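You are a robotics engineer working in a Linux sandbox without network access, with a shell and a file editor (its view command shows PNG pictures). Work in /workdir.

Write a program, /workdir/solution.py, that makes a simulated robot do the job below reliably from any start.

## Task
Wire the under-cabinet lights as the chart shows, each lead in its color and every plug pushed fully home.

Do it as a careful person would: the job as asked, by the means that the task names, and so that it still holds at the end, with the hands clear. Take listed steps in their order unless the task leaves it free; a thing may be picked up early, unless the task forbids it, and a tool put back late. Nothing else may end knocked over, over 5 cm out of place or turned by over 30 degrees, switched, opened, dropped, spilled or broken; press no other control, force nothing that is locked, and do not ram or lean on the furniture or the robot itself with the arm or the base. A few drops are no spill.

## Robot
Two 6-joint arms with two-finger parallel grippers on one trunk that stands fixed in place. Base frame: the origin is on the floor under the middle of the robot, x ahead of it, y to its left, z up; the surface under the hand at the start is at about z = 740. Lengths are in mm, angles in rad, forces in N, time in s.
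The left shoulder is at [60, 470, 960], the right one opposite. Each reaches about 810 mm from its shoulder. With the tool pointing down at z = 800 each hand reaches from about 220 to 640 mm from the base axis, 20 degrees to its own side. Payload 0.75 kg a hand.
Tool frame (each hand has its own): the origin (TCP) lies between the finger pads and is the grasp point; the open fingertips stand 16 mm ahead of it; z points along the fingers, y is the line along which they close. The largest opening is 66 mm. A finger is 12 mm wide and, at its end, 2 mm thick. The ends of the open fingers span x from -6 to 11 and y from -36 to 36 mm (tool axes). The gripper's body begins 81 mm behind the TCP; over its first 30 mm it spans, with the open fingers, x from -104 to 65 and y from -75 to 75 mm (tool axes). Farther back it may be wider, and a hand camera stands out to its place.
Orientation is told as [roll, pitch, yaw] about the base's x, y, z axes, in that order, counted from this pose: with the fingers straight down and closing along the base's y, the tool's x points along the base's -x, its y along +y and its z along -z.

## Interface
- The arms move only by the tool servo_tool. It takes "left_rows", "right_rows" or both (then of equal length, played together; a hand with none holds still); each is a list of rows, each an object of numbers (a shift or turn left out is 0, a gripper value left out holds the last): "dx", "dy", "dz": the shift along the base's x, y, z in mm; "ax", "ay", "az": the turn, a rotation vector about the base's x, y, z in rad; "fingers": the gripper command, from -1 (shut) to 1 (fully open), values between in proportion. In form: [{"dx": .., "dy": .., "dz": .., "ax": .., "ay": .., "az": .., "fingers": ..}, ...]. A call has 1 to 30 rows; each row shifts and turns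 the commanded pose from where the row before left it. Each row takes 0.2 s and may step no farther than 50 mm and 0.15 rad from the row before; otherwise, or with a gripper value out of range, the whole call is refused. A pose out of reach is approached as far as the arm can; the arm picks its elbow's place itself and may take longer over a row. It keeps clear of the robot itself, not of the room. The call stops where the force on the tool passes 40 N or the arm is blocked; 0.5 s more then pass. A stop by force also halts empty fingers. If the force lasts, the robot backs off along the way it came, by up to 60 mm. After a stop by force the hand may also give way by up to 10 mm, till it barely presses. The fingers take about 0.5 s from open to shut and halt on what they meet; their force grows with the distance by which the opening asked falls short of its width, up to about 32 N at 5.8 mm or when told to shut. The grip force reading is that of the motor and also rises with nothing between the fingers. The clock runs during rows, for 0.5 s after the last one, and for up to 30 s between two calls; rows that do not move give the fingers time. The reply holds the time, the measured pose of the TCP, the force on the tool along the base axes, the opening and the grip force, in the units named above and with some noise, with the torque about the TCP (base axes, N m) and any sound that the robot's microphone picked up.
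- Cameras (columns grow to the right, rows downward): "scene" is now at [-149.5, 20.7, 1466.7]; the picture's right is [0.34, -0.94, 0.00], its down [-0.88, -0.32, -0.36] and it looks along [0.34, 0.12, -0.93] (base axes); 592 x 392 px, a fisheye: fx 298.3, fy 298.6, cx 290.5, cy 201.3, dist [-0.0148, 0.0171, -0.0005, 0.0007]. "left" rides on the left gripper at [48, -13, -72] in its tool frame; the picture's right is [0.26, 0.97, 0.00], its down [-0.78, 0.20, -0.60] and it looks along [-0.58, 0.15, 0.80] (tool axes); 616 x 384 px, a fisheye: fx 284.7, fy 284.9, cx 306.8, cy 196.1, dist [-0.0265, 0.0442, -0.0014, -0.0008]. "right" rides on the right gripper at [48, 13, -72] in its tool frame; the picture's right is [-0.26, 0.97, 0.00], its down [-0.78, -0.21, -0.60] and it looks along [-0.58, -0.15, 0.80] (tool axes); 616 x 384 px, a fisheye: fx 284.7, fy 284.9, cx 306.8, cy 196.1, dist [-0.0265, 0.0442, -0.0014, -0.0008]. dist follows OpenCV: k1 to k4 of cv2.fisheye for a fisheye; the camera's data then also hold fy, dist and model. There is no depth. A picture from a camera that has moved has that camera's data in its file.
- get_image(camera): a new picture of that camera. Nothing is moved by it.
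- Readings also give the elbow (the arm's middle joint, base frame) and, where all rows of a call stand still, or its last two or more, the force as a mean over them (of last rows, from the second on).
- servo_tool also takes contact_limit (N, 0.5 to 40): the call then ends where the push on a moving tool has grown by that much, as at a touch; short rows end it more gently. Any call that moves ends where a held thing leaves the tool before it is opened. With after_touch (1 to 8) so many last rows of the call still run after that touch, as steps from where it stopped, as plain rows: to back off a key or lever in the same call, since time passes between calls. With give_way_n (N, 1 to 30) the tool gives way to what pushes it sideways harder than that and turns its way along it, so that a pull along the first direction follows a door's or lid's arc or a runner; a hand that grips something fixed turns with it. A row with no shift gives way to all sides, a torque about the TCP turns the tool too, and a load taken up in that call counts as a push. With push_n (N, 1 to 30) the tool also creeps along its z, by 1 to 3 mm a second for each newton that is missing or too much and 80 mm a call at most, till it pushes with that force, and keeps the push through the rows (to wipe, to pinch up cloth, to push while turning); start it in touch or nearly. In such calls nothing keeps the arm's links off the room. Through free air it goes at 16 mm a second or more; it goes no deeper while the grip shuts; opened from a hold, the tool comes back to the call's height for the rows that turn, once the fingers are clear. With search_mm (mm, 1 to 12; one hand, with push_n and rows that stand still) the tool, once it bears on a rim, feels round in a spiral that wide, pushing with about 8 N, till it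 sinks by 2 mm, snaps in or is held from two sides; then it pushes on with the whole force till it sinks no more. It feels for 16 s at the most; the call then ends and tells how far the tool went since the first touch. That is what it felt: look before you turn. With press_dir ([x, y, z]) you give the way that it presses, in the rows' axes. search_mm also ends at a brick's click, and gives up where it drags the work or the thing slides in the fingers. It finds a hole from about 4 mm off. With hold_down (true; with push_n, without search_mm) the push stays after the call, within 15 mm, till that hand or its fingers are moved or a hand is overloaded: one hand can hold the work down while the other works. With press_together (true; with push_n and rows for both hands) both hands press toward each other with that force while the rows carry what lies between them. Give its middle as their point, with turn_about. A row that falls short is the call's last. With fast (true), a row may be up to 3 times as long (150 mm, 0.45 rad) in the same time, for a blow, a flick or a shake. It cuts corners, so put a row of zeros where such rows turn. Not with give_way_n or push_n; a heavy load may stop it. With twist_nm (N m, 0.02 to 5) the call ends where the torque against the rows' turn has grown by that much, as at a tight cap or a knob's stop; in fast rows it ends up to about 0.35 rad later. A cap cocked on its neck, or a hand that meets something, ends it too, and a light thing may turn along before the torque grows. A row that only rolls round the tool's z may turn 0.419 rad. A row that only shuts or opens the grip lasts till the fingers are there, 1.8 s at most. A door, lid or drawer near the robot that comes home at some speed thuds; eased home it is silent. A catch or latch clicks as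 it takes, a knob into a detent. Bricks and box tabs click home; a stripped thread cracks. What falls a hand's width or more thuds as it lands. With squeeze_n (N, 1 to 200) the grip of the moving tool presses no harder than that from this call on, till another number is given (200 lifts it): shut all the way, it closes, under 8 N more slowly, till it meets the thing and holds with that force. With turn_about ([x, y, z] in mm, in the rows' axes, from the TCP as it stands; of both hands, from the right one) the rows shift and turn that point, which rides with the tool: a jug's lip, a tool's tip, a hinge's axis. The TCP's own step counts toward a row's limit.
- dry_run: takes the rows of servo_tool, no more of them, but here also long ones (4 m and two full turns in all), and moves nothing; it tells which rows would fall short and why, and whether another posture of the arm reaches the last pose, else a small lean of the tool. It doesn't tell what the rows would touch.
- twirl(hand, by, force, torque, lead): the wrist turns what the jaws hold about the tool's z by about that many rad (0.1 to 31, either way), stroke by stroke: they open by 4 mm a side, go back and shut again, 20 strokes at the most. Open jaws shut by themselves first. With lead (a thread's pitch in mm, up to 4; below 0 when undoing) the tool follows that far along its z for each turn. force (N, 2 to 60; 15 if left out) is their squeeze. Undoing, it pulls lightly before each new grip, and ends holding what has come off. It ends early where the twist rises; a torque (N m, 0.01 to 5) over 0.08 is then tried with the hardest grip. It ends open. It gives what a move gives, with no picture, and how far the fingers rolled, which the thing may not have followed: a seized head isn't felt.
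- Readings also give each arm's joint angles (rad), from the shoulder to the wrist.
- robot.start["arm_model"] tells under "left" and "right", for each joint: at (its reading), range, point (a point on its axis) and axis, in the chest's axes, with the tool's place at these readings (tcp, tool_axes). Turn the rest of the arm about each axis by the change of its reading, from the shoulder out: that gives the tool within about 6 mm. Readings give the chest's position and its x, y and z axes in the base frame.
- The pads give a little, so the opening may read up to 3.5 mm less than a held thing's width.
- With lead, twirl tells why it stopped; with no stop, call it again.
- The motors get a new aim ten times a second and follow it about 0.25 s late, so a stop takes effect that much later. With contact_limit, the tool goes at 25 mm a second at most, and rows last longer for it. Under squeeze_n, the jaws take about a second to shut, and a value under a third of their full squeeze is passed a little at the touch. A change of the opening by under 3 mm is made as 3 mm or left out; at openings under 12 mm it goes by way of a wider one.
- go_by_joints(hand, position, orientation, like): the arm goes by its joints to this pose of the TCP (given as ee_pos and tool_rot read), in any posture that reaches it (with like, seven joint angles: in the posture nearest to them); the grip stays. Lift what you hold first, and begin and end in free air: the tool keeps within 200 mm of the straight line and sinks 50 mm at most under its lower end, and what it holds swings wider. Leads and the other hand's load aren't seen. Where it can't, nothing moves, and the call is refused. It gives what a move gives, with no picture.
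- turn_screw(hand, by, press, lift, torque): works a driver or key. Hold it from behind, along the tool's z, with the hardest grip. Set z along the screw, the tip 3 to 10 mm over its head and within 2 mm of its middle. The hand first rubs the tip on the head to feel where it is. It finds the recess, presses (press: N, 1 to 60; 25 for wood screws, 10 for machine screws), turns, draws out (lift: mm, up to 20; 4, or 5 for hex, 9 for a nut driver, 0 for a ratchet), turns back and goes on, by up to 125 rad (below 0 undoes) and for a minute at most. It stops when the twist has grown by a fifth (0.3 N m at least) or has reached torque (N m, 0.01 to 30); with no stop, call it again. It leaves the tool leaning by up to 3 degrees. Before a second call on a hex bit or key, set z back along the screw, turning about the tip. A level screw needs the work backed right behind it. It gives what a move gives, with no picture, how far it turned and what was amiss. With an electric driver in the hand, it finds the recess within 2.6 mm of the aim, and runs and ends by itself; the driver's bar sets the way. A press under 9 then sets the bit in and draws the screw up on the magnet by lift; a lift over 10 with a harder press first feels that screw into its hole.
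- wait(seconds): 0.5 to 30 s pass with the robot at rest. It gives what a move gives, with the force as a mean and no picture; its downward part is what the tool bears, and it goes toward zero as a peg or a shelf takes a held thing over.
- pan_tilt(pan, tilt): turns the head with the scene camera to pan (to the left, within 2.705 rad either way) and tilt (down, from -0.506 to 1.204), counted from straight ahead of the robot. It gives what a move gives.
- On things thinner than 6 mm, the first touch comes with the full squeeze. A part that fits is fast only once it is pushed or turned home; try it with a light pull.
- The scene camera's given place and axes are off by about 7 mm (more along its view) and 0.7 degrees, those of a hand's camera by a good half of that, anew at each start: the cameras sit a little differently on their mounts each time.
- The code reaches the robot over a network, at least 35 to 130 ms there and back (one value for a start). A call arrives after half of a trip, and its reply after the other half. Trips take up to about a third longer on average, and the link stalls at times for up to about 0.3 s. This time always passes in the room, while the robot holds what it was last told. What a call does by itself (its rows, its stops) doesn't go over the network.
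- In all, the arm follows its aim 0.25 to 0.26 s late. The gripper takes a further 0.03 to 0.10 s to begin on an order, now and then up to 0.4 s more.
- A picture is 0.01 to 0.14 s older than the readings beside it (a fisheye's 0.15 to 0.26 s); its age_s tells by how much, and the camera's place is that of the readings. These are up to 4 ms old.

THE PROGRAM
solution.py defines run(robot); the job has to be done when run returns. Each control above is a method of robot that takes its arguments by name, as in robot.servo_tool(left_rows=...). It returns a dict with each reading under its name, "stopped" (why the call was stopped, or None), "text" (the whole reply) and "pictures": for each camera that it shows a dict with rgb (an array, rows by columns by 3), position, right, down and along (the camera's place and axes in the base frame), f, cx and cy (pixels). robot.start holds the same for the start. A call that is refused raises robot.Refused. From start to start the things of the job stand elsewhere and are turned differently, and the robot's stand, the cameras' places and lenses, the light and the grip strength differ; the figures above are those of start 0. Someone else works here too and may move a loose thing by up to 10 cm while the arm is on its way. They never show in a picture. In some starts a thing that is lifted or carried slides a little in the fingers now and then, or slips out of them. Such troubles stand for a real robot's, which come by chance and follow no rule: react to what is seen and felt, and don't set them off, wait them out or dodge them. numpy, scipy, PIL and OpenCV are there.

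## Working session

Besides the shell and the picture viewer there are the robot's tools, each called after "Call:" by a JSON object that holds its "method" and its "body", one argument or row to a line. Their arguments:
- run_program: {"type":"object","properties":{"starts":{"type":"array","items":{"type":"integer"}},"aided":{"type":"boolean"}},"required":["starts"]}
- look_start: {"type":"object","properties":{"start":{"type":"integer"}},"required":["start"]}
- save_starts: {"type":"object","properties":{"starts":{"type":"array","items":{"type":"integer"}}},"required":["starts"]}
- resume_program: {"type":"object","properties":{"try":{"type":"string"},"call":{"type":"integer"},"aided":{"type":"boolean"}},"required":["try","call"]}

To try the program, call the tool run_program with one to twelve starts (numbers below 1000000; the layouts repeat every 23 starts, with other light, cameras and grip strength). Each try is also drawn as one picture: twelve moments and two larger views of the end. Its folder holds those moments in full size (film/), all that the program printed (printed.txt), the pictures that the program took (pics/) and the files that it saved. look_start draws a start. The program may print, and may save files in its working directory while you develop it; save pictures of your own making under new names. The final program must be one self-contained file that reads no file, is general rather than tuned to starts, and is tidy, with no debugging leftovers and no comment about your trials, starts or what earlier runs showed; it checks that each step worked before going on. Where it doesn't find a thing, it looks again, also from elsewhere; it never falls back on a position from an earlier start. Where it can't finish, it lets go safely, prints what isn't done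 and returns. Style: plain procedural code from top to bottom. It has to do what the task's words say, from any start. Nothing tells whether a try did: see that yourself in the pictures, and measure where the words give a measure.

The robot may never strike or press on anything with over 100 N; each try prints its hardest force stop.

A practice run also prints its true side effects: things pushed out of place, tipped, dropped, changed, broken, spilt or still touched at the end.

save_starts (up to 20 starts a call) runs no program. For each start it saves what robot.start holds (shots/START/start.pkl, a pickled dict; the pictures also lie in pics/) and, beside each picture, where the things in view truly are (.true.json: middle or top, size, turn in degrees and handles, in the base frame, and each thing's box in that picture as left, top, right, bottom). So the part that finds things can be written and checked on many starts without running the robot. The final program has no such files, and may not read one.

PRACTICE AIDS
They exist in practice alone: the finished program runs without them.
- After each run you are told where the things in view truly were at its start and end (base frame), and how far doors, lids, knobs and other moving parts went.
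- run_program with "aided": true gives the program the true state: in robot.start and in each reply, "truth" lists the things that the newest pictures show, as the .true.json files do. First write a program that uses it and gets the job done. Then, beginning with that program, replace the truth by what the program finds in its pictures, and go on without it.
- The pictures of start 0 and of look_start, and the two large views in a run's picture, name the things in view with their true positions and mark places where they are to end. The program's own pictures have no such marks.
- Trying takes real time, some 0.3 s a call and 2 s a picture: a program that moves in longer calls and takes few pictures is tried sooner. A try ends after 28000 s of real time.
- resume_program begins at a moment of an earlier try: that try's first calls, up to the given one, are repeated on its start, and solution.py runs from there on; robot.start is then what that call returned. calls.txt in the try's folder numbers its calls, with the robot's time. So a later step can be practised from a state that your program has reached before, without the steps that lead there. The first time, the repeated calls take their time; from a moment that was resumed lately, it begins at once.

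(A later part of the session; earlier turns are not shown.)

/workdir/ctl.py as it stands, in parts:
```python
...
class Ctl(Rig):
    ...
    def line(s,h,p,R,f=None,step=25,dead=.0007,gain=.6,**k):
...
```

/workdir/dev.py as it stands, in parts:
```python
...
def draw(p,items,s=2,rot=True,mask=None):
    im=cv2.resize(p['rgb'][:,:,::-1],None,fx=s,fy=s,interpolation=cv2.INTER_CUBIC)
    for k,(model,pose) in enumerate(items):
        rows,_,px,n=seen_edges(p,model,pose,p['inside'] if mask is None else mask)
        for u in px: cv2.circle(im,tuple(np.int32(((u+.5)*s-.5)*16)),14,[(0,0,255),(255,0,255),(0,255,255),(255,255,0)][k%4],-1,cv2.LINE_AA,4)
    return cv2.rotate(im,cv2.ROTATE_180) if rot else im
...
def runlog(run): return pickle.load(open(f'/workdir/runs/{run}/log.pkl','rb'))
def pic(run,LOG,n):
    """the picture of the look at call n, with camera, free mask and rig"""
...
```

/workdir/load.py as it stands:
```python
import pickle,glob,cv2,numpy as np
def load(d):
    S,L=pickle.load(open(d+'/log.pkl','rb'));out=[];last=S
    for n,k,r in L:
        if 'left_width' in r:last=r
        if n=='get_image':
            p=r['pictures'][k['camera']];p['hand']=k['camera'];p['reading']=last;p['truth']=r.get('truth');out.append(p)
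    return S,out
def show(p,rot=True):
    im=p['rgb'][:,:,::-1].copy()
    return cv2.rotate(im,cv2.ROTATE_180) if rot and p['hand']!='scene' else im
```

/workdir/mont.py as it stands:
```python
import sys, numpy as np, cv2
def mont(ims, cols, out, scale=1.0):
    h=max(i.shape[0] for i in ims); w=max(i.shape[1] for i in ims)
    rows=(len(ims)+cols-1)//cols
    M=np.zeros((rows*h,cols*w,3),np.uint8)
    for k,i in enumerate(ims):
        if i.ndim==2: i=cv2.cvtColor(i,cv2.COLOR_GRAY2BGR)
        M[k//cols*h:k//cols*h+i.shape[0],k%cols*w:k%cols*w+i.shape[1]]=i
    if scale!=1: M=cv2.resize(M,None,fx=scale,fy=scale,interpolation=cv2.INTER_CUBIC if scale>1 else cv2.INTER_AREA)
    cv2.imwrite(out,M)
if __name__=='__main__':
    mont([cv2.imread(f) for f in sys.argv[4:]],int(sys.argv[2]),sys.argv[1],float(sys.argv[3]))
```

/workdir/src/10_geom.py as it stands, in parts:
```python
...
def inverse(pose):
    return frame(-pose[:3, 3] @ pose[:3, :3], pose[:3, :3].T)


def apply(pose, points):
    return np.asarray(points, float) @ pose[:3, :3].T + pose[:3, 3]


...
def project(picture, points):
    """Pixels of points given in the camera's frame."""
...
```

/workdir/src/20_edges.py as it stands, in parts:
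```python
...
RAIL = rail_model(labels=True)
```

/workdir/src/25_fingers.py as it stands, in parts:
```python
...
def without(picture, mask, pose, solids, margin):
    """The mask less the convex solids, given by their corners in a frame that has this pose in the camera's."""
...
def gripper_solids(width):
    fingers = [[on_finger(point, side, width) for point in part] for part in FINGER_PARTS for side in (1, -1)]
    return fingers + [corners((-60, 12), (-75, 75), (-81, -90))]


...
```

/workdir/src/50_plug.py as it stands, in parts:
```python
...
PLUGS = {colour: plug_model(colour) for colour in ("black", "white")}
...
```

```bash
cd /workdir; cat > sm.py <<'E'
"""sm.py RUN...: one line a transfer"""
import sys,pickle,glob,numpy as np
np.set_printoptions(precision=1,suppress=True,linewidth=250)
for run in sorted(sum([glob.glob(f'runs/{a}*') for a in sys.argv[1:]],[])):
    S,LOG=pickle.load(open(run+'/log.pkl','rb'));print('==',run,open(run+'/printed.txt').read().strip().split('\n')[-2:]);line='';last={}
    for e in LOG:
        k=e[0]
        if k=='call':
            last=e[4]
            if e[4].get('stopped'): line+='!' if 'force' in e[4]['stopped'] else '!(%d %s)'%(e[1],e[4]['stopped'][:70])
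            if e[4].get('heard'): line+='<%s>'%e[4]['heard']
        elif k=='leads': line+='\n%d L%d m%.2f'%(e[1],len(e[3]),e[6])
        elif k=='plan': line+=' %s %s-%s %s c%.1f p%.0f%s'%(e[2][0],e[3][0],e[3][1],e[4][:2].round(),e[5],np.degrees(e[6] or 0),'' if e[7] is None else ' RELAY')
        elif k=='sight' and (e[5]<25 or e[6]<.6): line+=' sight(%d %.0f %.2f)'%(e[1],e[5],e[6])
        elif k=='held':
            r=max(e[4],key=lambda r:r[2])
            if r[3]<.55 or np.abs(r[0][:3]).max()>1.5: line+=' held(%d %s %.2f)'%(e[1],r[0][:3],r[3])
        elif k=='down' and np.linalg.norm(e[3][:3])>2.5: line+=' down%s'%e[3][:3]
        elif k=='shut' and abs(e[3]-12.8)>.4: line+=' shut%.1f'%e[3]
        elif k=='aimed': line+=' |'
        elif k=='push': line+=' %d:%.1f'%(e[3],e[4][0])
        elif k=='eased': line+=' e%s'%e[3]
        elif k=='done': line+=' OK' if e[4] else ' FAIL'
        elif k=='socket':
            r=e[4] if e[5][1]<=1.1*e[4][1]+1 else e[5]
            line+=' [%s%s %.1f %d %.2f]'%(e[3][0][:2],e[3][1],r[0][0],r[1],r[2])
        elif k=='look' and not e[5] and e[6]>40: line+=' NOT(%d)'%e[1]
    print(line[1:])
E
python3 sm.py 014
```

```text
== runs/014_start0 ['Not done: no plug is home in splitter IN, driver OUT', 'real 827 cpu 67']
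27 L3 m0.34 l light 1-1 [-110.  111.] c0.0 p20 | 4:1.3 10:3.4 15:5.2<snap> 19:9.7 e[ 9.7 -0.3 -0.5] OK
83 L3 m1.34 r splitter-1 [-115.   30.] c1.1 p20 | 4:0.2 10:0.3 e[0.  1.4 3.7] | 4:1.2 10:4.2 15:5.8<snap> 19:8.9 e[ 9.  -0.6  0.8] OK
151 L2 m0.58 l dimmer-OUT [-87. 248.] c0.0 p20 held(165 [ 1.1  0.3 -0.5] 0.52) | 4:3.0 10:4.8 15:5.4! 19:6.2! 23:8.1 27:8.3! 31:8.7! 35:9.4 e[ 9.3 -0.2 -0.1]! FAIL
210 L2 m0.55 l dimmer-OUT [-89. 228.] c0.0 p20 | 4:1.7 10:4.7 15:6.3<snap> 19:9.9 e[ 9.7 -0.5 -0.1] OK
262 L2 m1.07 l splitter-IN [-117.  162.] c0.3 p20 held(275 [ 0.3  0.4 -1.7] 0.64) held(278 [0.6 0.4 1.6] 0.49) held(281 [ 0.4 -0.  -2.7] 0.57) | 4:1.1 e[ 1.1 -3.5  6.1] held(295 [ 0.3  0.  -0.3] 0.54) | 4:2.9 10:5.4 15:6.4! 19:6.7! 23:6.7! 27:7.3! 31:7.9! 35:10.2 e[10.1 -0.2 -0.6]!!! FAIL
333 L0 m0.00
356 L0 m0.00
379 L0 m0.00
402 L0 m0.00
425 L2 m0.47 r light 2-2 [-167.  -93.] c0.0 p20 | 4:1.5 10:3.5 15:5.6!<snap> 19:9.1 e[ 9.  -0.6  0.7] OK
481 L2 m0.97 r splitter-2 [-106.  -23.] c0.0 p20 | 4:1.9 10:3.5 15:7.2!<snap> 19:8.7 e[ 8.6 -0.8  0.2] OK
532 L1 m0.45 r light 3-3 [ -92. -301.] c0.9 p14 | 4:3.6<snap> 10:9.6 e[ 9.7 -0.8  0.1] OK
584 L1 m0.49 r splitter-3 [ -91. -209.] c0.1 p20 | 4:2.6 10:4.8 15:5.6<snap> 19:8.9 e[ 8.8 -0.6  1.4] OK
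640 L1 m0.52 NOT(657)
663 L1 m0.46
686 L1 m0.53 l dimmer-IN [-146.  324.] c0.0 p20 held(704 [-0.1  0.1  4. ] 0.57) held(707 [0.3 0.1 1.2] 0.54) | 4:3.4 10:5.3 15:6.3! 19:8.2! 23:8.9! 27:8.9! 31:9.1!<snap> 35:10.4 e[10.2  0.  -0.5] OK
742 L1 m0.52
765 L1 m0.55 NOT(782) NOT(782) NOT(785) NOT(785)
788 L1 m0.54 l driver-OUT [-186.  402.] c0.0 p20 sight(792 24 0.43)
814 L1 m0.52 [li3 -0.4 46 0.89] [li2 -1.5 45 0.87] [sp3 -0.6 45 0.87] [sp2 -0.0 45 0.87] [sp1 -0.4 45 0.88] [li1 -0.2 44 0.86] [diOUT -0.0 24 0.71] [diIN -0.1 44 0.87]
== runs/014_start1 ['Not done: no plug is home in splitter IN', 'real 747 cpu 46']
27 L3 m0.45 r light 2-2 [ -94. -147.] c0.0 p20 | 4:0.9 10:3.8 15:5.6<snap> 19:8.7 e[ 8.8 -0.2  0.6] OK
79 L3 m0.86 r splitter-2 [-103.  -57.] c0.4 p20 | 4:2.0 10:3.8 15:6.9!<snap> 19:9.2 e[9.1 0.2 0.3] OK
129 L2 m0.53 l light 1-1 [-111.   74.] c0.0 p20 | 4:1.8 10:4.7<snap> 15:9.5 e[ 9.5 -0.2 -0.1] OK
178 L2 m1.09 l splitter-1 [-63.   2.] c0.1 p20 held(191 [-1.5  0.1  0.7] 0.72) | 4:2.2 10:4.4! 15:7.1<snap> 19:9.4 e[9.2 0.1 0.1] OK
228 L1 m0.53 r light 3-3 [ -94. -285.] c0.0 p20 | 4:2.8 10:5.4 15:8.5<snap> 19:10.1 e[ 9.9 -0.1 -0.2] OK
278 L1 m0.54 r splitter-3 [ -54. -198.] c0.0 p20 | 4:2.2 10:4.4 15:6.6<snap> 19:9.4 e[9.3 0.  0.1] OK
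329 L2 m0.40 l dimmer-OUT [-142.  235.] c0.0 p20 | 4:3.4 10:5.3 15:6.2! 19:6.3! 23:6.3! 27:6.5! 31:7.0! 35:7.4 e[ 7.3 -0.2  0.2] held(362 [ 0.2  0.1 -0.5] 0.55) held(365 [ 0.3  0.1 -0.1] 0.49) | 4:3.0 10:5.5 15:6.6! 19:7.3! 23:7.3! 27:7.4! 31:7.7! 35:7.9 e[ 7.7  0.6 -0.1] held(379 [-0.3  0.   1.9] 0.52) held(382 [ 0.1 -0.  -0. ] 0.47) | 4:2.5 e[ 2.4 -0.8  3.7] held(391 [-0.1 -0.   0.1] 0.43) FAIL
418 L2 m0.55 l splitter-IN [-118.  143.] c0.0 p20 held(437 [ 0.1 -0.  -0. ] 0.47) | 4:2.9 10:5.5! 15:6.8<snap> 19:10.0 e[10.1  0.2 -0.3] OK
468 L2 m1.14 l dimmer-OUT [-84. 218.] c0.0 p20 sight(472 25 0.64) held(484 [0.2 0.1 0.1] 0.51) | 4:2.1 10:4.7 15:6.5<snap> 19:10.3 e[10.2  0.1 -0.6] OK
518 L1 m0.61 l dimmer-IN [-60. 290.] c0.1 p20 held(534 [ 0.4  0.1 -0.4] 0.52) held(537 [ 0.5  0.1 -0.5] 0.50) | 4:3.0 10:5.0 15:6.3! 19:7.0! 23:7.1! 27:7.7! 31:8.1! 35:9.3 e[9.3 0.5 0.1]!! FAIL
576 L1 m0.52 l dimmer-IN [-90. 263.] c0.2 p20 sight(583 27 0.49)
605 L1 m0.48 l dimmer-IN [-90. 263.] c0.2 p20 held(618 [-0.4  0.2 -0.1] 0.55) held(621 [0.5 0.2 1.2] 0.55) held(624 [ 0.8  0.2 -0.9] 0.50) | 4:2.2 10:4.9 15:6.3<snap> 19:9.8 e[9.7 0.3 0.2] OK
655 L1 m0.54 l driver-OUT [-65. 380.] c0.5 p14 held(668 [-0.3  0.4 -3.2] 0.55) held(674 [0.1 0.  0.1] 0.52) | 4:2.9 10:5.2! 15:6.1! 19:6.4! 23:8.1! 27:8.3! 31:8.9!<snap> 35:10.7 e[10.6  0.3  0.5] OK [li3 -0.4 45 0.87] [li2 -1.3 45 0.87] [sp3 0.1 46 0.89] [sp2 0.1 46 0.89] [sp1 -0.1 46 0.91] [spIN 0.1 21 0.41] [spIN 1.5 24 0.46] [spIN -0.0 24 0.46] [li1 -0.2 45 0.87] [diOUT 0.4 26 0.77] [diIN 0.1 25 0.74] [drOUT 0.4 20 0.76]
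== runs/014_start2 ['Not done: no plug is home in splitter IN, driver OUT', 'real 913 cpu 64']
24 L1 m0.44
44 L2 m0.30 l splitter-IN [-143.  179.] c1.4 p20 held(60 [ 0.2  0.  -0.2] 0.41) FAIL
84 L2 m0.17 l dimmer-OUT [-83. 243.] c0.0 p20 held(100 [-0.2 -0.1  0.4] 0.51) FAIL
124 L2 m0.21 l dimmer-OUT [-89. 224.] c0.0 p20 held(140 [0.3 0.2 0.6] 0.49) FAIL
164 L2 m0.19 l dimmer-OUT [-87. 223.] c0.0 p20 held(180 [ 0.4  0.  -1.9] 0.45) held(183 [ 0.5  0.1 -0.7] 0.48) | 4:0.7 10:3.2 15:5.3 19:6.4! 23:7.2!<snap> 27:10.8 e[10.7 -0.1 -0.3] OK
215 L2 m0.80 r splitter-IN [-88.  45.] c0.4 p20 down[ 2.1 -0.3  1.9] held(229 [ 2.5  0.1 -2.4] 0.53) held(232 [-1.4 -0.2  1.6] 0.36) FAIL
257 L2 m0.83 r splitter-IN [-93.  46.] c0.5 p20 held(272 [0.2 0.  0.1] 0.48) held(275 [ 0.1 -0.  -0.2] 0.48) | 4:3.6 10:5.1! 15:5.7 19:5.9 23:6.3! 27:6.2! 31:8.6! 35:9.6 e[9.5 0.1 0.6]!!! FAIL
317 L3 m0.46 r splitter-1 [-137.  -16.] c0.0 p20 | 4:2.5 10:4.0 15:5.6 19:7.8!<snap> 23:9.1 e[ 9.  -0.5  0.1] OK
371 L3 m1.53 l light 1-1 [-87.  88.] c0.0 p20 | 4:2.6 10:6.5<snap> 15:9.1 e[ 9.  -0.   0.3] OK
417 L2 m0.43 r light 2-2 [-103. -106.] c0.0 p20 | 4:2.2 10:4.2<snap> 15:8.2 e[ 8.2 -0.1 -0. ] OK
463 L2 m0.93 r splitter-2 [-65. -24.] c0.0 p20 | 4:1.7 10:4.0 15:5.3! 19:7.1!<snap> 23:9.0 e[ 9.  -0.2  1.1] OK
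517 L1 m0.46 r splitter-3 [ -71. -154.] c0.0 p20 held(532 [-0.1 -0.  -0. ] 0.47) held(535 [ 0.1 -0.   0. ] 0.40) FAIL
560 L1 m0.51 r splitter-3 [-90. -68.] c0.0 p20 shut13.3 held(572 [2.2 0.3 0.4] 0.67) | 4:1.9 10:4.2<snap> 15:8.0 e[ 7.9 -0.5  0. ] OK
608 L1 m0.50 r light 3-3 [ -68. -240.] c0.1 p20 | 4:2.1 10:4.3<snap> 15:7.8 e[7.8 0.2 0.7] OK
658 L1 m0.14
678 L1 m0.28
698 L1 m0.25 l dimmer-IN [-181.  344.] c1.6 p14 held(718 [ 0.5  0.2 -0.7] 0.55) | 4:3.0 10:5.5 15:8.7<snap> 19:10.5 e[10.4  0.3  0.2] OK NOT(730) NOT(730)
746 L1 m0.53 NOT(750) NOT(750)
766 L1 m0.53
786 L1 m0.51 l driver-OUT [-122.  418.] c0.0 p20 held(802 [ 0.1  0.  -0. ] 0.41) FAIL NOT(810)
826 L1 m0.51 [li3 -0.4 45 0.87] [li2 -1.3 45 0.87] [sp3 -0.3 46 0.89] [sp2 -0.6 45 0.87] [sp1 -0.1 45 0.87] [li1 -0.4 44 0.86] [diOUT -0.8 36 0.70] [diIN 0.0 26 0.77]
== runs/014_start3 ['Not done: no plug is home in splitter IN', 'real 879 cpu 79']
23 L3 m0.46 r light 3-3 [-106. -297.] c0.0 p20 | 4:1.2 10:3.2 15:5.0<snap> 19:9.2 e[8.9 0.4 0.4] OK
69 L3 m1.54 r splitter-3 [-113. -206.] c2.2 p26 | 4:2.6 10:5.7<snap> 15:10.0 e[ 9.9 -0.2  1. ] OK
114 L2 m0.54 r light 2-2 [-102.  -90.] c0.1 p20!! FAIL
151 L2 m0.52 r light 2-2 [ -91. -126.] c0.1 p20 | 4:2.1 10:3.9! 15:5.5<snap> 19:9.2 e[ 9.4 -0.3  0.4] OK
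203 L2 m0.02
223 L2 m0.04
243 L2 m0.03 l splitter-2 [-114.   -4.] c0.4 p20 | 4:2.0 10:4.8!<snap> 15:8.8 e[8.7 0.3 0.9] OK
288 L1 m0.50 l light 1-1 [-111.   39.] c0.0 p20 | 4:2.5 10:7.0!<snap> 15:8.8 e[8.9 0.1 0.4] OK
333 L1 m0.54 l splitter-1 [-91. -41.] c0.0 p20 | 4:2.6 10:6.4! 15:7.6 19:8.1 23:8.3! 27:7.7! 31:8.1! 35:8.2 e[ 8.  -0.5  0.4] | 4:0.1 e[-0.1 -2.2  4.7] held(380 [-0.1  0.1  0.1] 0.52) | 4:2.7 10:6.4<snap> 15:9.1 e[ 8.8  0.  -0.2] OK NOT(412) NOT(412)
415 L2 m0.61 l dimmer-OUT [-52. 247.] c0.0 p20 | 4:2.6 10:5.3 15:8.3!<snap> 19:9.8 e[ 9.7  0.4 -0.1] OK
461 L2 m1.15 N splitter-IN [-44. 157.] cinf p0
480 L2 m1.15 N splitter-IN [-44. 157.] cinf p0
499 L2 m1.14 N splitter-IN [-44. 157.] cinf p0
518 L2 m1.15 N splitter-IN [-44. 157.] cinf p0
537 L2 m1.14 N splitter-IN [-44. 157.] cinf p0
556 L2 m1.13 N splitter-IN [-44. 157.] cinf p0
575 L1 m0.62
595 L1 m0.46
615 L1 m0.59 l dimmer-IN [-115.  302.] c0.6 p14 | 4:2.2 10:4.2 15:6.1!<snap> 19:9.4 e[ 9.4  0.5 -0.2] OK
661 L1 m0.53
681 L1 m0.52
701 L1 m0.54 l driver-OUT [-63. 373.] c0.5 p14 held(720 [-0.3 -0.   1. ] 0.52) | 4:2.9 10:5.7<snap> 15:9.4 e[ 9.4  0.1 -0.5] OK [li3 -0.3 46 0.91] [li2 -0.5 45 0.87] [sp3 -0.6 46 0.91] [sp2 -0.5 45 0.89] [sp1 -0.0 32 0.62] [li1 -0.3 46 0.89] [diOUT 0.2 24 0.71] [diIN 0.2 27 0.80] [drOUT 0.5 12 0.61]
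```

```bash
cd /workdir && cat > t12.py <<'E'
from dev import *
import sys
ims=[]
for run,ns in (('014_start0',(165,275,278,281)),('014_start1',(346,391,534,668)),('014_start2',(60,100,229,532))):
    S,LOG=runlog(run)
    H=[e for e in LOG if e[0]=='held']
    for n in ns:
        e=min(H,key=lambda e:abs(e[1]-n));p,rig=pic(run,LOG,e[1]);h=p['hand'];view=inverse(rig[h]['mount'])
        mask=without(p,p['inside'],view,gripper_solids(p['width']),1)
        p['rgb']=(255*(p['rgb']/255.)**.55).astype(np.uint8)
        im=draw(p,[(PLUGS[e[5]],view@e[3])],s=2,mask=mask)
        c=project(p,apply(view@e[3],[-4,0,0]));c=(2*(np.array([615,383])-c)).astype(int)
        ims.append(np.pad(im,((200,200),(200,200),(0,0)))[c[1]+40:c[1]+360,c[0]+50:c[0]+350])
        print(run,e[1],e[3][:3,3],np.degrees(np.arcsin(e[3][2,0])),[(round(r[2]),round(r[3],2)) for r in e[4]])
mont(ims,4,'v/a.png',1)
E
python3 t12.py
```

```text
014_start0 165 [ 1.6   0.16 11.74] 18.707463053657776 [(16, np.float64(0.52)), (16, np.float64(0.52))]
014_start0 275 [ 4.47  0.19 13.2 ] 20.05811654669614 [(20, np.float64(0.59)), (22, np.float64(0.64))]
014_start0 278 [ 3.37  0.6  11.89] 16.673522507054965 [(14, np.float64(0.41)), (16, np.float64(0.49))]
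014_start0 281 [ 4.41  0.51 13.07] 18.45605728757242 [(18, np.float64(0.54)), (19, np.float64(0.57))]
014_start1 345 [ 4.13  0.5  12.87] 16.15516287608173 [(18, np.float64(0.54)), (21, np.float64(0.64))]
014_start1 391 [ 4.    0.59 13.92] 20.99373497979004 [(14, np.float64(0.43)), (14, np.float64(0.43))]
014_start1 534 [ 2.85  0.46 12.6 ] 17.269103492240518 [(16, np.float64(0.51)), (17, np.float64(0.52))]
014_start1 668 [ 3.77  0.3  12.72] 13.159504280338682 [(17, np.float64(0.52)), (19, np.float64(0.55))]
014_start2 60 [ 2.01  0.39 12.73] 19.137681039856396 [(13, np.float64(0.41)), (13, np.float64(0.41))]
014_start2 100 [ 5.33  0.33 12.26] 18.502438278549203 [(15, np.float64(0.43)), (17, np.float64(0.51))]
014_start2 229 [-0.3   0.11 14.79] 15.556482749254855 [(14, np.float64(0.44)), (17, np.float64(0.53))]
014_start2 532 [ 4.21 -0.05 13.43] 20.045654182788518 [(16, np.float64(0.47)), (16, np.float64(0.47))]
```

View /workdir/v/a.png

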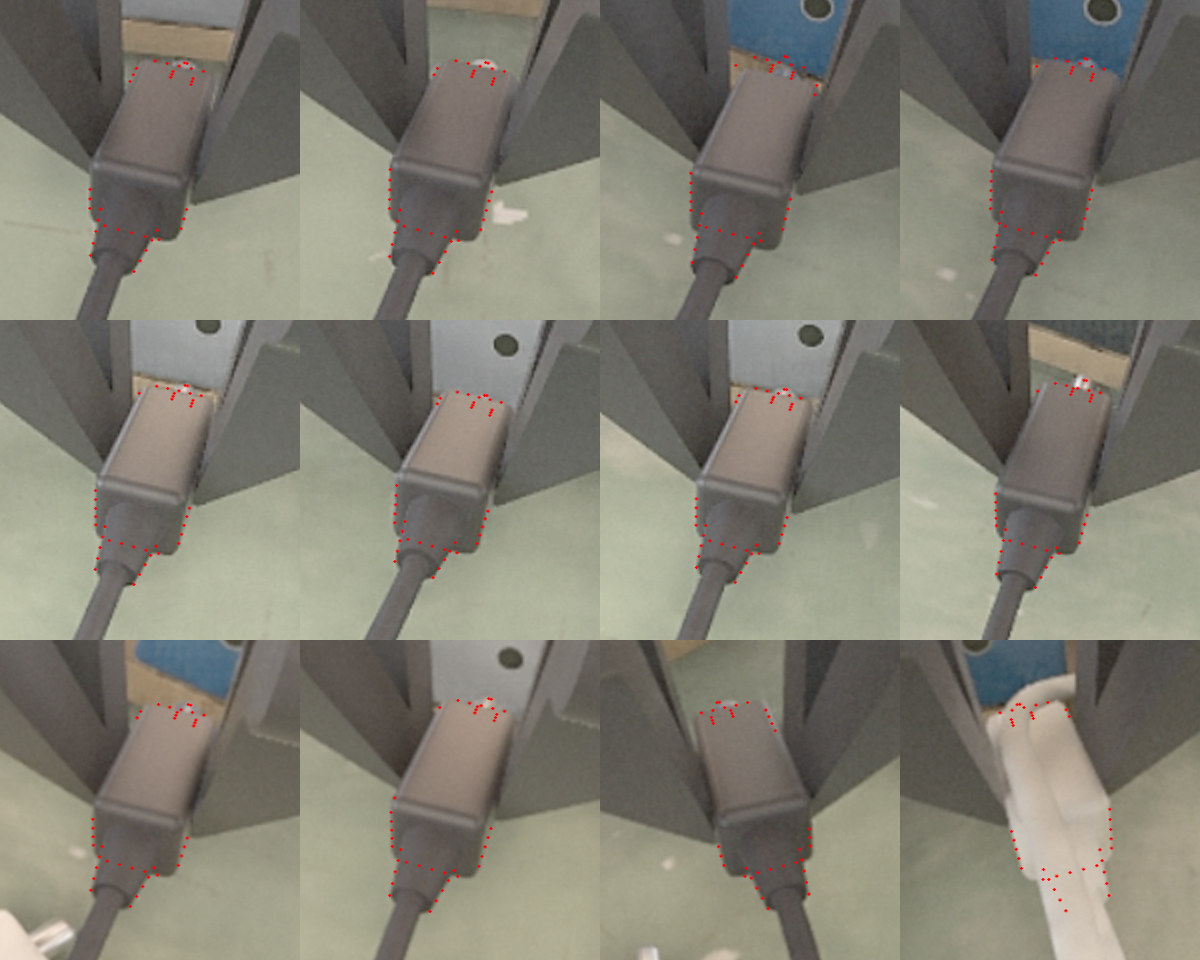

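```bash
cd /workdir && cat > t13.py <<'E'
from dev import *
import sys
np.set_printoptions(precision=1,suppress=True,linewidth=200)
for run,a,b in (('014_start0',165,185),('014_start0',226,238),('014_start1',345,360),('014_start3',350,366),('014_start0',500,508),('014_start3',115,131)):
    S,LOG=runlog(run);print(run)
    for e in LOG:
        if a<=e[1]<=b:
            if e[0]=='call': r=e[4]
            if e[0] in('aimed',): h=e[2];print(e[1],'aimed',e[3],r[h+'_contact_force'],np.array(r[h+'_joint angles']))
            if e[0]=='push': print(e[1],e[3],e[4],e[5],r[e[2]+'_torque'],np.degrees(r[e[2]+'_tool_rot']),r[e[2]+'_width'],r[e[2]+'_finger_force'],r.get('heard') or '','STOP' if r['stopped'] else '')
            if e[0]=='call' and r['stopped'] and a==115: print(e[1],r['right_ee_pos'],r['right_contact_force'],r['stopped'][:60])
            if e[0]=='move' and a==115: print(e[1],e[3][:3])
E
python3 t13.py
```

```text
014_start0
173 aimed [-3.5  0.3 -0.7] [-8.5, 6.0, 3.9] [ 0.7  0.6  0.   1.7 -0.3  0.7  0.9]
174 4 [ 3.  -0.   1.1] [-13.0, 8.0, 1.7] [-0.18, -0.16, -0.09] [  3.9 -16.5  -4.7] 12.8 32.2  
175 10 [ 4.8 -0.3  0.6] [-23.3, 9.8, 3.2] [-0.21, -0.07, -0.12] [  3.9 -16.6  -4.6] 12.8 32.7  
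176 15 [ 5.4 -0.5  0.6] [-26.4, 6.7, 3.6] [0.32, 0.38, 0.11] [  4.2 -16.4  -4.7] 12.8 31.1  
177 19 [ 6.2 -0.1  0.6] [0.5, -0.7, 4.8] [-0.05, -0.29, 0.0] [  4.4 -16.2  -4.8] 12.8 32.0  STOP
178 23 [ 8.1 -0.1  0.4] [4.3, -3.4, 4.0] [0.12, -0.22, 0.1] [  4.3 -16.2  -4.4] 12.8 32.0  STOP
179 27 [ 8.3 -0.9 -0. ] [-36.0, 8.0, 1.2] [0.19, 0.5, 0.12] [  4.4 -16.2  -4.6] 12.8 32.0  
180 31 [ 8.7 -0.3  0.2] [1.2, 0.0, 4.5] [0.02, -0.29, -0.01] [  4.5 -16.2  -4.6] 12.8 32.0  STOP
181 35 [ 9.4 -0.2 -0.2] [-0.6, -0.2, 5.9] [-0.09, -0.3, -0.02] [  4.5 -16.1  -4.7] 12.8 31.4  STOP
014_start0
233 aimed [-4.6 -0.2  0.1] [-8.6, 7.1, 1.5] [ 0.7  0.6  0.   1.7 -0.4  0.6  0.9]
234 4 [ 1.7 -0.5  0.6] [-12.5, 4.1, 1.4] [0.11, 0.17, 0.01] [  3.5 -18.4  -3.8] 12.8 32.1  
235 10 [ 4.7 -0.6  0.2] [-21.5, 8.5, 0.9] [-0.17, 0.03, -0.06] [  3.6 -18.5  -4.1] 12.8 31.9  
236 15 [ 6.3 -0.9  0.2] [-30.4, 11.1, 3.3] [-0.07, 0.03, -0.03] [  3.8 -18.2  -3.9] 12.8 32.0  
237 19 [ 9.9 -0.9 -0.2] [-36.7, 12.4, 3.9] [-0.02, -0.05, -0.26] [  4.1 -18.2  -4.3] 12.8 32.1 snap 
014_start1
350 aimed [-3.   0.4  0.2] [-11.5, 6.0, 2.2] [ 0.5  0.5  0.   1.9 -0.2  0.6  0.8]
351 4 [ 3.4 -0.   0.7] [-16.1, 7.2, 2.1] [-0.17, -0.19, 0.07] [ -2.5 -13.1   8. ] 12.9 29.4  
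352 10 [ 5.3 -0.3  0.2] [-25.6, 8.5, 4.2] [-0.23, 0.0, 0.17] [ -2.3 -12.8   8. ] 12.9 28.8  
353 15 [ 6.2 -0.4 -0.1] [-37.7, 12.0, 5.2] [-0.23, -0.21, 0.0] [ -2.3 -12.8   8. ] 12.9 29.1  
354 19 [6.3 0.1 0. ] [-1.8, 2.0, 3.8] [-0.13, -0.37, -0.06] [ -2.1 -12.7   8. ] 12.9 29.6  STOP
355 23 [ 6.3 -0.   0. ] [-2.3, 1.7, 3.9] [-0.1, -0.39, -0.09] [ -2.1 -12.7   8. ] 12.9 28.7  STOP
356 27 [ 6.5  0.1 -0. ] [-5.2, 1.8, 2.2] [-0.09, -0.4, -0.1] [ -2.  -12.6   8. ] 12.9 28.8  STOP
357 31 [ 7.  -0.2  0.2] [-3.0, 2.2, 3.5] [-0.11, -0.38, -0.05] [ -2.  -12.7   8. ] 12.9 29.0  STOP
358 35 [ 7.4 -0.2  0.2] [-5.0, 3.6, 2.1] [-0.06, -0.39, -0.07] [ -1.9 -12.7   7.9] 12.9 28.6  STOP
014_start3
354 aimed [-3.1 -0.5 -0.3] [-16.6, 12.2, 3.7] [ 0.8  0.9  0.   1.1 -0.3  0.9  1. ]
355 4 [ 2.6 -0.3  0.3] [-10.8, 5.2, 1.8] [0.02, 0.27, 0.07] [ -0.5 -17.3   2.7] 12.9 32.9  
356 10 [ 6.4 -0.1 -0.1] [-16.9, 5.1, 3.5] [0.11, 0.47, 0.13] [ -0.3 -17.4   2.8] 12.9 33.3  
357 15 [ 7.6 -0.3 -0.2] [6.1, -6.6, 4.9] [-0.09, 0.0, 0.08] [  0.  -17.3   2.8] 12.8 33.4  STOP
358 19 [ 8.1 -0.3 -0.5] [-25.2, 2.6, 2.8] [0.32, 0.41, 0.11] [  0.  -17.4   2.3] 12.8 33.6  
359 23 [ 8.3 -0.2 -0.6] [-36.5, 12.3, 2.9] [0.0, 0.15, 0.0] [  0.1 -17.4   2. ] 12.8 33.3  
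360 27 [ 7.7 -0.5 -0.2] [-1.7, 0.0, 3.6] [-0.22, -0.12, 0.01] [  0.2 -17.4   2.1] 12.8 33.8  STOP
361 31 [ 8.1 -0.5 -0.1] [5.1, -7.5, 5.6] [-0.06, -0.13, 0.07] [  0.4 -17.3   2.3] 12.8 33.4  STOP
362 35 [ 8.2 -0.5  0.4] [-1.2, 1.2, 4.2] [-0.22, -0.17, 0.03] [  0.5 -17.5   2.1] 12.8 33.0  STOP
014_start0
502 aimed [-2.6 -0.2  0. ] [-11.5, -13.6, 3.4] [ 0.9  0.8  0.   1.2 -0.3  0.9  1.1]
503 4 [ 1.9 -0.5  0.1] [-14.4, -14.1, 3.4] [0.25, -0.02, -0.04] [  2.5 -19.6  -3.2] 12.8 32.5  
504 10 [ 3.5 -0.8  0.3] [-22.0, -15.6, 0.6] [0.32, 0.03, 0.01] [  2.4 -19.8  -3.2] 12.8 31.8  
505 15 [ 7.2 -1.   0.2] [-21.9, -9.4, -0.3] [-0.34, 0.39, -0.03] [  2.3 -19.9  -2.8] 12.8 32.6  
506 19 [ 8.7 -0.8  0.1] [-2.8, -1.3, 0.9] [0.33, -0.19, 0.05] [  2.3 -19.8  -2.9] 12.8 32.2 snap STOP
014_start3
115 [2.  4.4 5.5]
118 [1.8 1.9 3.5]
121 [0.2 0.7 1.1]
122 [ 0.3 -0.4  0.5]
124 [ 0.5 -0.5  7. ]
127 [465.7, -49.7, 802.8] [-5.8, -3.7, -3.2] stopped in row 8 (right hand): the force on the tool passed 
127 [ 20.7 -30.  -18.4]
128 [449.5, -44.4, 801.4] [0.7, 2.1, -3.7] stopped in row 1 (right hand): the force on the tool passed 
128 [-3.9 -5.3  1.4]
129 [-1.3 -0.1 -3.2]
130 [-1.8 -1.  -3.4]
```

```bash
cd /workdir && cat > vw.py <<'E'
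"""vw.py RUN scale cols N...: looks nearest to these calls"""
from dev import *
import sys
run=sys.argv[1];S,LOG=runlog(run);ims=[];L=[e[1] for e in LOG if e[0]=='look']
for n in map(int,sys.argv[4:]):
    n=min(L,key=lambda m:abs(m-n));p,rig=pic(run,LOG,n)
    im=cv2.rotate((255*(p['rgb'][:,:,::-1]/255.)**.7).astype(np.uint8),cv2.ROTATE_180).copy()
    cv2.putText(im,str(n),(5,20),0,.7,(0,255,255),2);ims.append(im)
mont(ims,int(sys.argv[3]),'v/a.png',float(sys.argv[2]))
E
python3 vw.py 014_start3 1 2 121 126 145 195 236 660; grep -v '^$' runs/014_start3/printed.txt | sed -n '/leads 114/,/leads 151/p' | cut -c1-200 | head -24
```

```text
leads 114 white margin 0.54 [0, 1] [-110.   39.] [-95. -49.] 0.54| [2, 3] [-118.   -1.] [-102.  -90.] 0.53|
  plan 114 r ('light 2', '2') [-101.7  -89.8  -25. ] 0.06472486178264433 0.3490658503988659 None
    look 117 r [-121.9  -97.9   30.4] 79 0.88 jump [-0.3  0.9 -0.3] [ 0.1 -0.   0.1] 
  sight 117 [-102.1  -89.4  -25.4] [12.9 -0.1 -0.4] d [-0.3  0.5 -0.4] 39 0.70
    look 120 r [-111.4  -93.1    3.9] 58 0.88 jump [ 0.1  0.  -0.2] [-0.1  0.  -0.1] 
  sight 120 [-101.9  -89.2  -25.5] [13.  -0.1 -0. ] d [ 0.3  0.1 -0.2] 39 0.70
  down 122 r [ 0.3 -0.4  0.5 -0.  -0.  -0. ]
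  shut 123 r 13.0
    look 126 r [-102.8  -88.6   15.7] 118 0.79 jump [-0.1 -0.2 -0.2] [-0.  0. -0.] 
  held 126 [ 3.  -0.1 12.4] pitch 18.7 | [ 0.2 -0.1  0.1] [ 0.3 -1.1 -0.9] 21 0.65 | [ 0.3 -0.2 -0.2] [ 0.4 -2.5 -0.8] 20 0.60 12.9
  STOP 127 stopped in row 8 (right hand): the force on the tool passed its limit at 40 N (the readings are from after the stop); the commanded pose is now the measured one
    move 127 r [ -50.1 -161.8   12.8] MISS [ 20.7 -30.  -18.4] [-1.   0.1 -3.8] [ 0.9  0.8  1.2 -0.3  0.9  0.9]
  STOP 128 stopped in row 1 (right hand): the force on the tool passed its limit at 40 N (the readings are from after the stop); the commanded pose is now the measured one
    move 132 r [-105.9 -126.9   29.4] MISS [1.8 3.8 9.2] [ 0.7 -0.9  0.4] [ 1.   0.8  1.2 -0.3  0.9  1.1]
  done 132 r ('light 2', '2') False
    move 133 r [-266.  -511.9  163. ] MISS [ -3.6  -6.2 -16.6] [-1.3  1.2  0.1] [ 0.2 -0.4  2.3 -0.   1.2  0.2]
    look 136 l [-255.2  -21.5  151.1] 263 0.86 jump [ 0.1  0.2 -1.2] [0.1 0.1 0.1] 
    look 139 l [-254.7  105.5  158. ] 367 0.86 jump [-0.1  0.2  0.7] [-0.  -0.1  0. ] 
    look 142 l [-256.   239.3  163. ] 277 0.81 jump [ 0.2 -0.1  0.1] [ 0. -0. -0.] 
    look 145 l [-254.9  369.   163.8] 206 0.85 jump [ 0.  -0.2 -0.1] [ 0.  -0.  -0.1] 
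    look 148 r [-254.7 -116.3  153.6] 186 0.85 jump [-0.1  0.1 -0.4] [-0.1 -0.1  0.1] 
    look 151 r [-253.2 -261.4  164.4] 72 0.86 jump [ 0.1 -0.6  0.5] [ 0.   0.  -0.1] 
leads 151 white margin 0.52 [0, 1] [-110.   39.] [-95. -49.] 0.52| [2, 3] [-116.   -2.] [ -91. -126.] 0.56|
```

View /workdir/v/a.png

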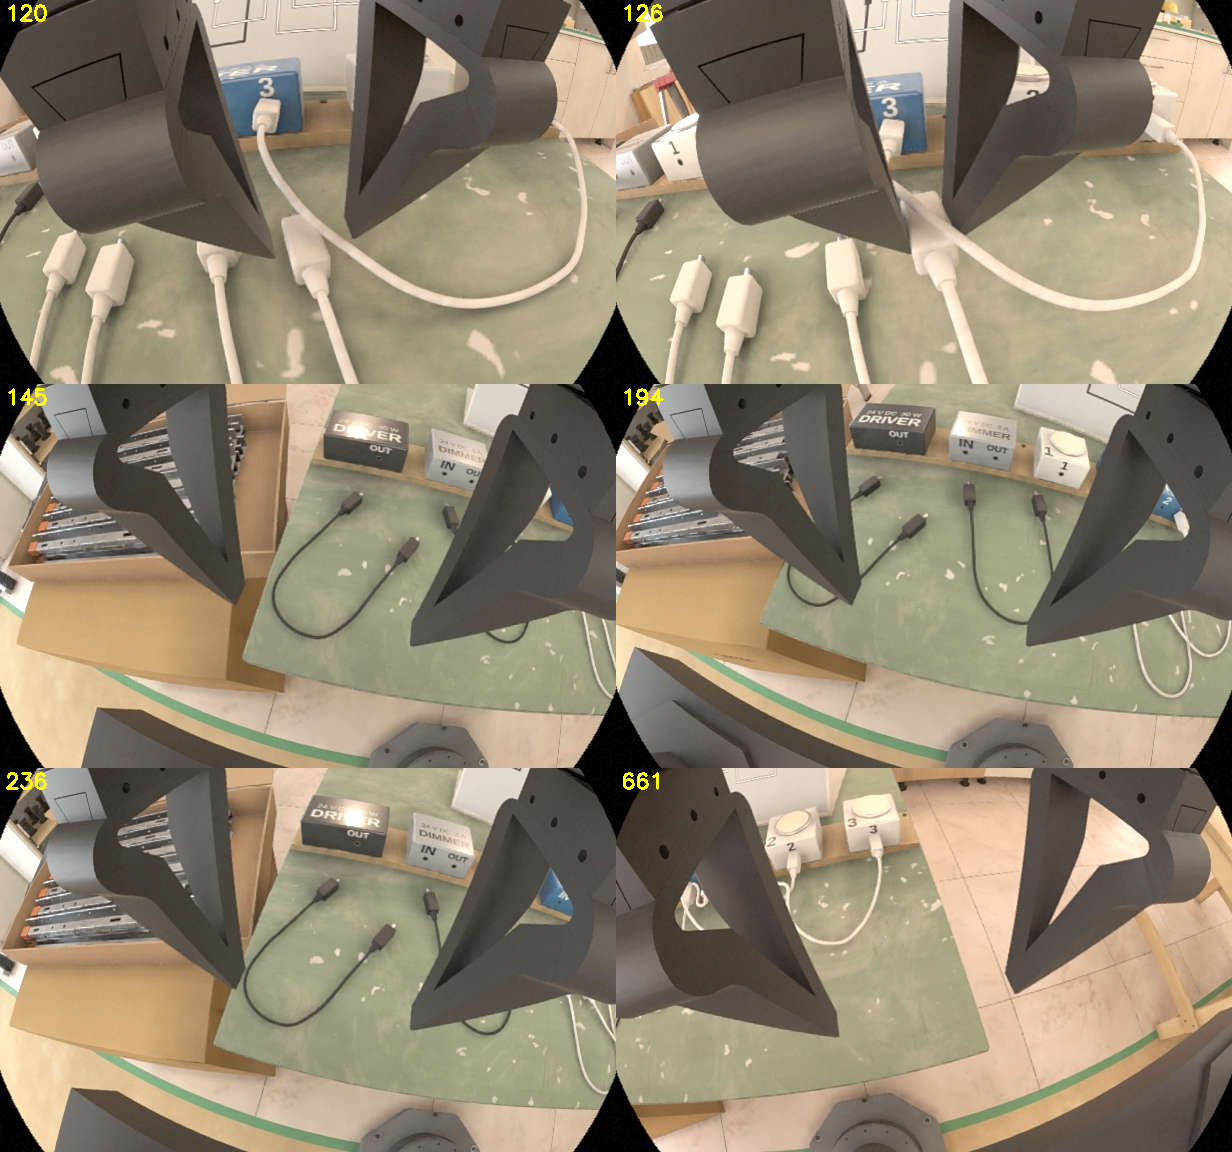

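```bash
cd /workdir && for s in 0 2 3; do grep -v '^$' runs/014_start$s/printed.txt | grep  NOT | awk '{print}' | cut -c1-150 | awk -v s=$s '{ if (1) print s, $0}' | head -12; done; cat > t14.py <<'E'
from dev import *
import sys
ims=[]
for run,ns in (('014_start0',(657,782,785)),('014_start2',(730,810)),('014_start3',(412,))):
    S,LOG=runlog(run)
    for n in ns:
        p,rig=pic(run,LOG,n)
        p['rgb']=(255*(p['rgb']/255.)**.7).astype(np.uint8)
        ims.append(draw(p,[(RAIL,inverse(p['camera']))],s=1,mask=p['free']))
mont(ims,2,'v/a.png',1)
E
python3 t14.py
```

```text
0     look 437 r [-167.6  -91.4   18.3] 10 0.31 jump [ 0.1 -0.8 -1.3] [-0.3  0.1  0.1] NOT
0     look 544 r [ -89.4 -298.7   23.5] 5 0.60 jump [-0.3  0.2 -0.3] [-0.1  0.   0.2] NOT
0     look 590 r [-101.8 -208.3    5.5] 6 0.61 jump [-0.4  0.5  0. ] [ 0.  -0.   0.1] NOT
0     look 596 r [ -91.  -206.7   26.1] 15 0.66 jump [0.3 0.5 0.6] [ 0.  -0.1  0.1] NOT
0     look 657 r [-222.9   -5.8  148.6] 91 0.60 jump [ 0.4  0.2 -0.1] [ 0.  -0.1  0.1] NOT
0     look 690 l [-166.7  321.2   34.5] 13 0.72 jump [0.6 0.9 0.1] [ 0.4  0.  -0.2] NOT
0     look 693 l [-152.3  324.8    6. ] 6 0.83 jump [0.5 2.6 0.5] [0.6 0.1 0. ] NOT
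0     look 782 r [-224.3  -67.1  156. ] 89 0.57 jump [ 0.3  0.1 -0.6] [-0.  0. -0.] NOT
0     look 782 r [-224.   -65.5  156. ] 90 0.58 jump [ 0.5  1.8 -0.6] [-0.2  0.  -0.3] NOT
0     look 785 r [-225.6 -174.2  152. ] 53 0.27 jump [-5.2  2.7 -6.2] [-0.2  1.2  0.4] NOT
0     look 785 r [-222.4 -163.1  162.4] 47 0.32 jump [-2.  13.7  4.2] [ 4.4  3.4 -6.2] NOT
0     look 788 r [-227.7 -290.2  161.2] 33 0.31 jump [-4.7  0.3 -4.3] [-0.1  1.5 -0.4] NOT
2     look 329 r [-139.5  -15.1   22.4] 11 0.65 jump [-1.6  0.  -0.6] [-0.1  0.1  0.2] NOT
2     look 730 l [-233.2   99.3  172.2] 103 0.53 jump [ 0.4  0.  -0.2] [-0.   0.   0.2] NOT
2     look 730 l [-232.6   98.3  172.1] 102 0.52 jump [ 0.9 -1.  -0.3] [0.1 0.1 0.4] NOT
2     look 750 l [-223.8  135.4  159. ] 133 0.57 jump [-0.4  0.1  0.7] [-0.   0.   0.1] NOT
2     look 750 l [-224.1  137.1  158.8] 134 0.59 jump [-0.7  1.8  0.5] [-0.3 -0.  -0.2] NOT
2     look 790 l [-133.7  405.6   35.6] 4 0.55 jump [0.8 0.3 0.6] [-0.  -0.1  0.2] NOT
2     look 793 l [-126.2  414.9    5.3] 4 0.70 jump [1.2 0.4 0.4] [-0.  -0.1  0.3] NOT
2     look 810 l [-236.2  104.2  158.4] 126 0.60 jump [-0.5 -0.1 -0.1] [0.  0.1 0.1] NOT
3     look 75 r [-125.2 -209.5    5.1] 13 0.74 jump [-0.7 -0.4 -0.4] [-0.1  0.   0.1] NOT
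3     look 412 r [-266.3 -112.7  143.8] 81 0.28 jump [-9.3  3.9 -5.1] [-0.   1.2  0.3] NOT
3     look 412 r [-246.5 -120.8  138.1] 77 0.28 jump [ 10.5  -4.3 -10.8] [-0.6  3.2  0.9] NOT
```

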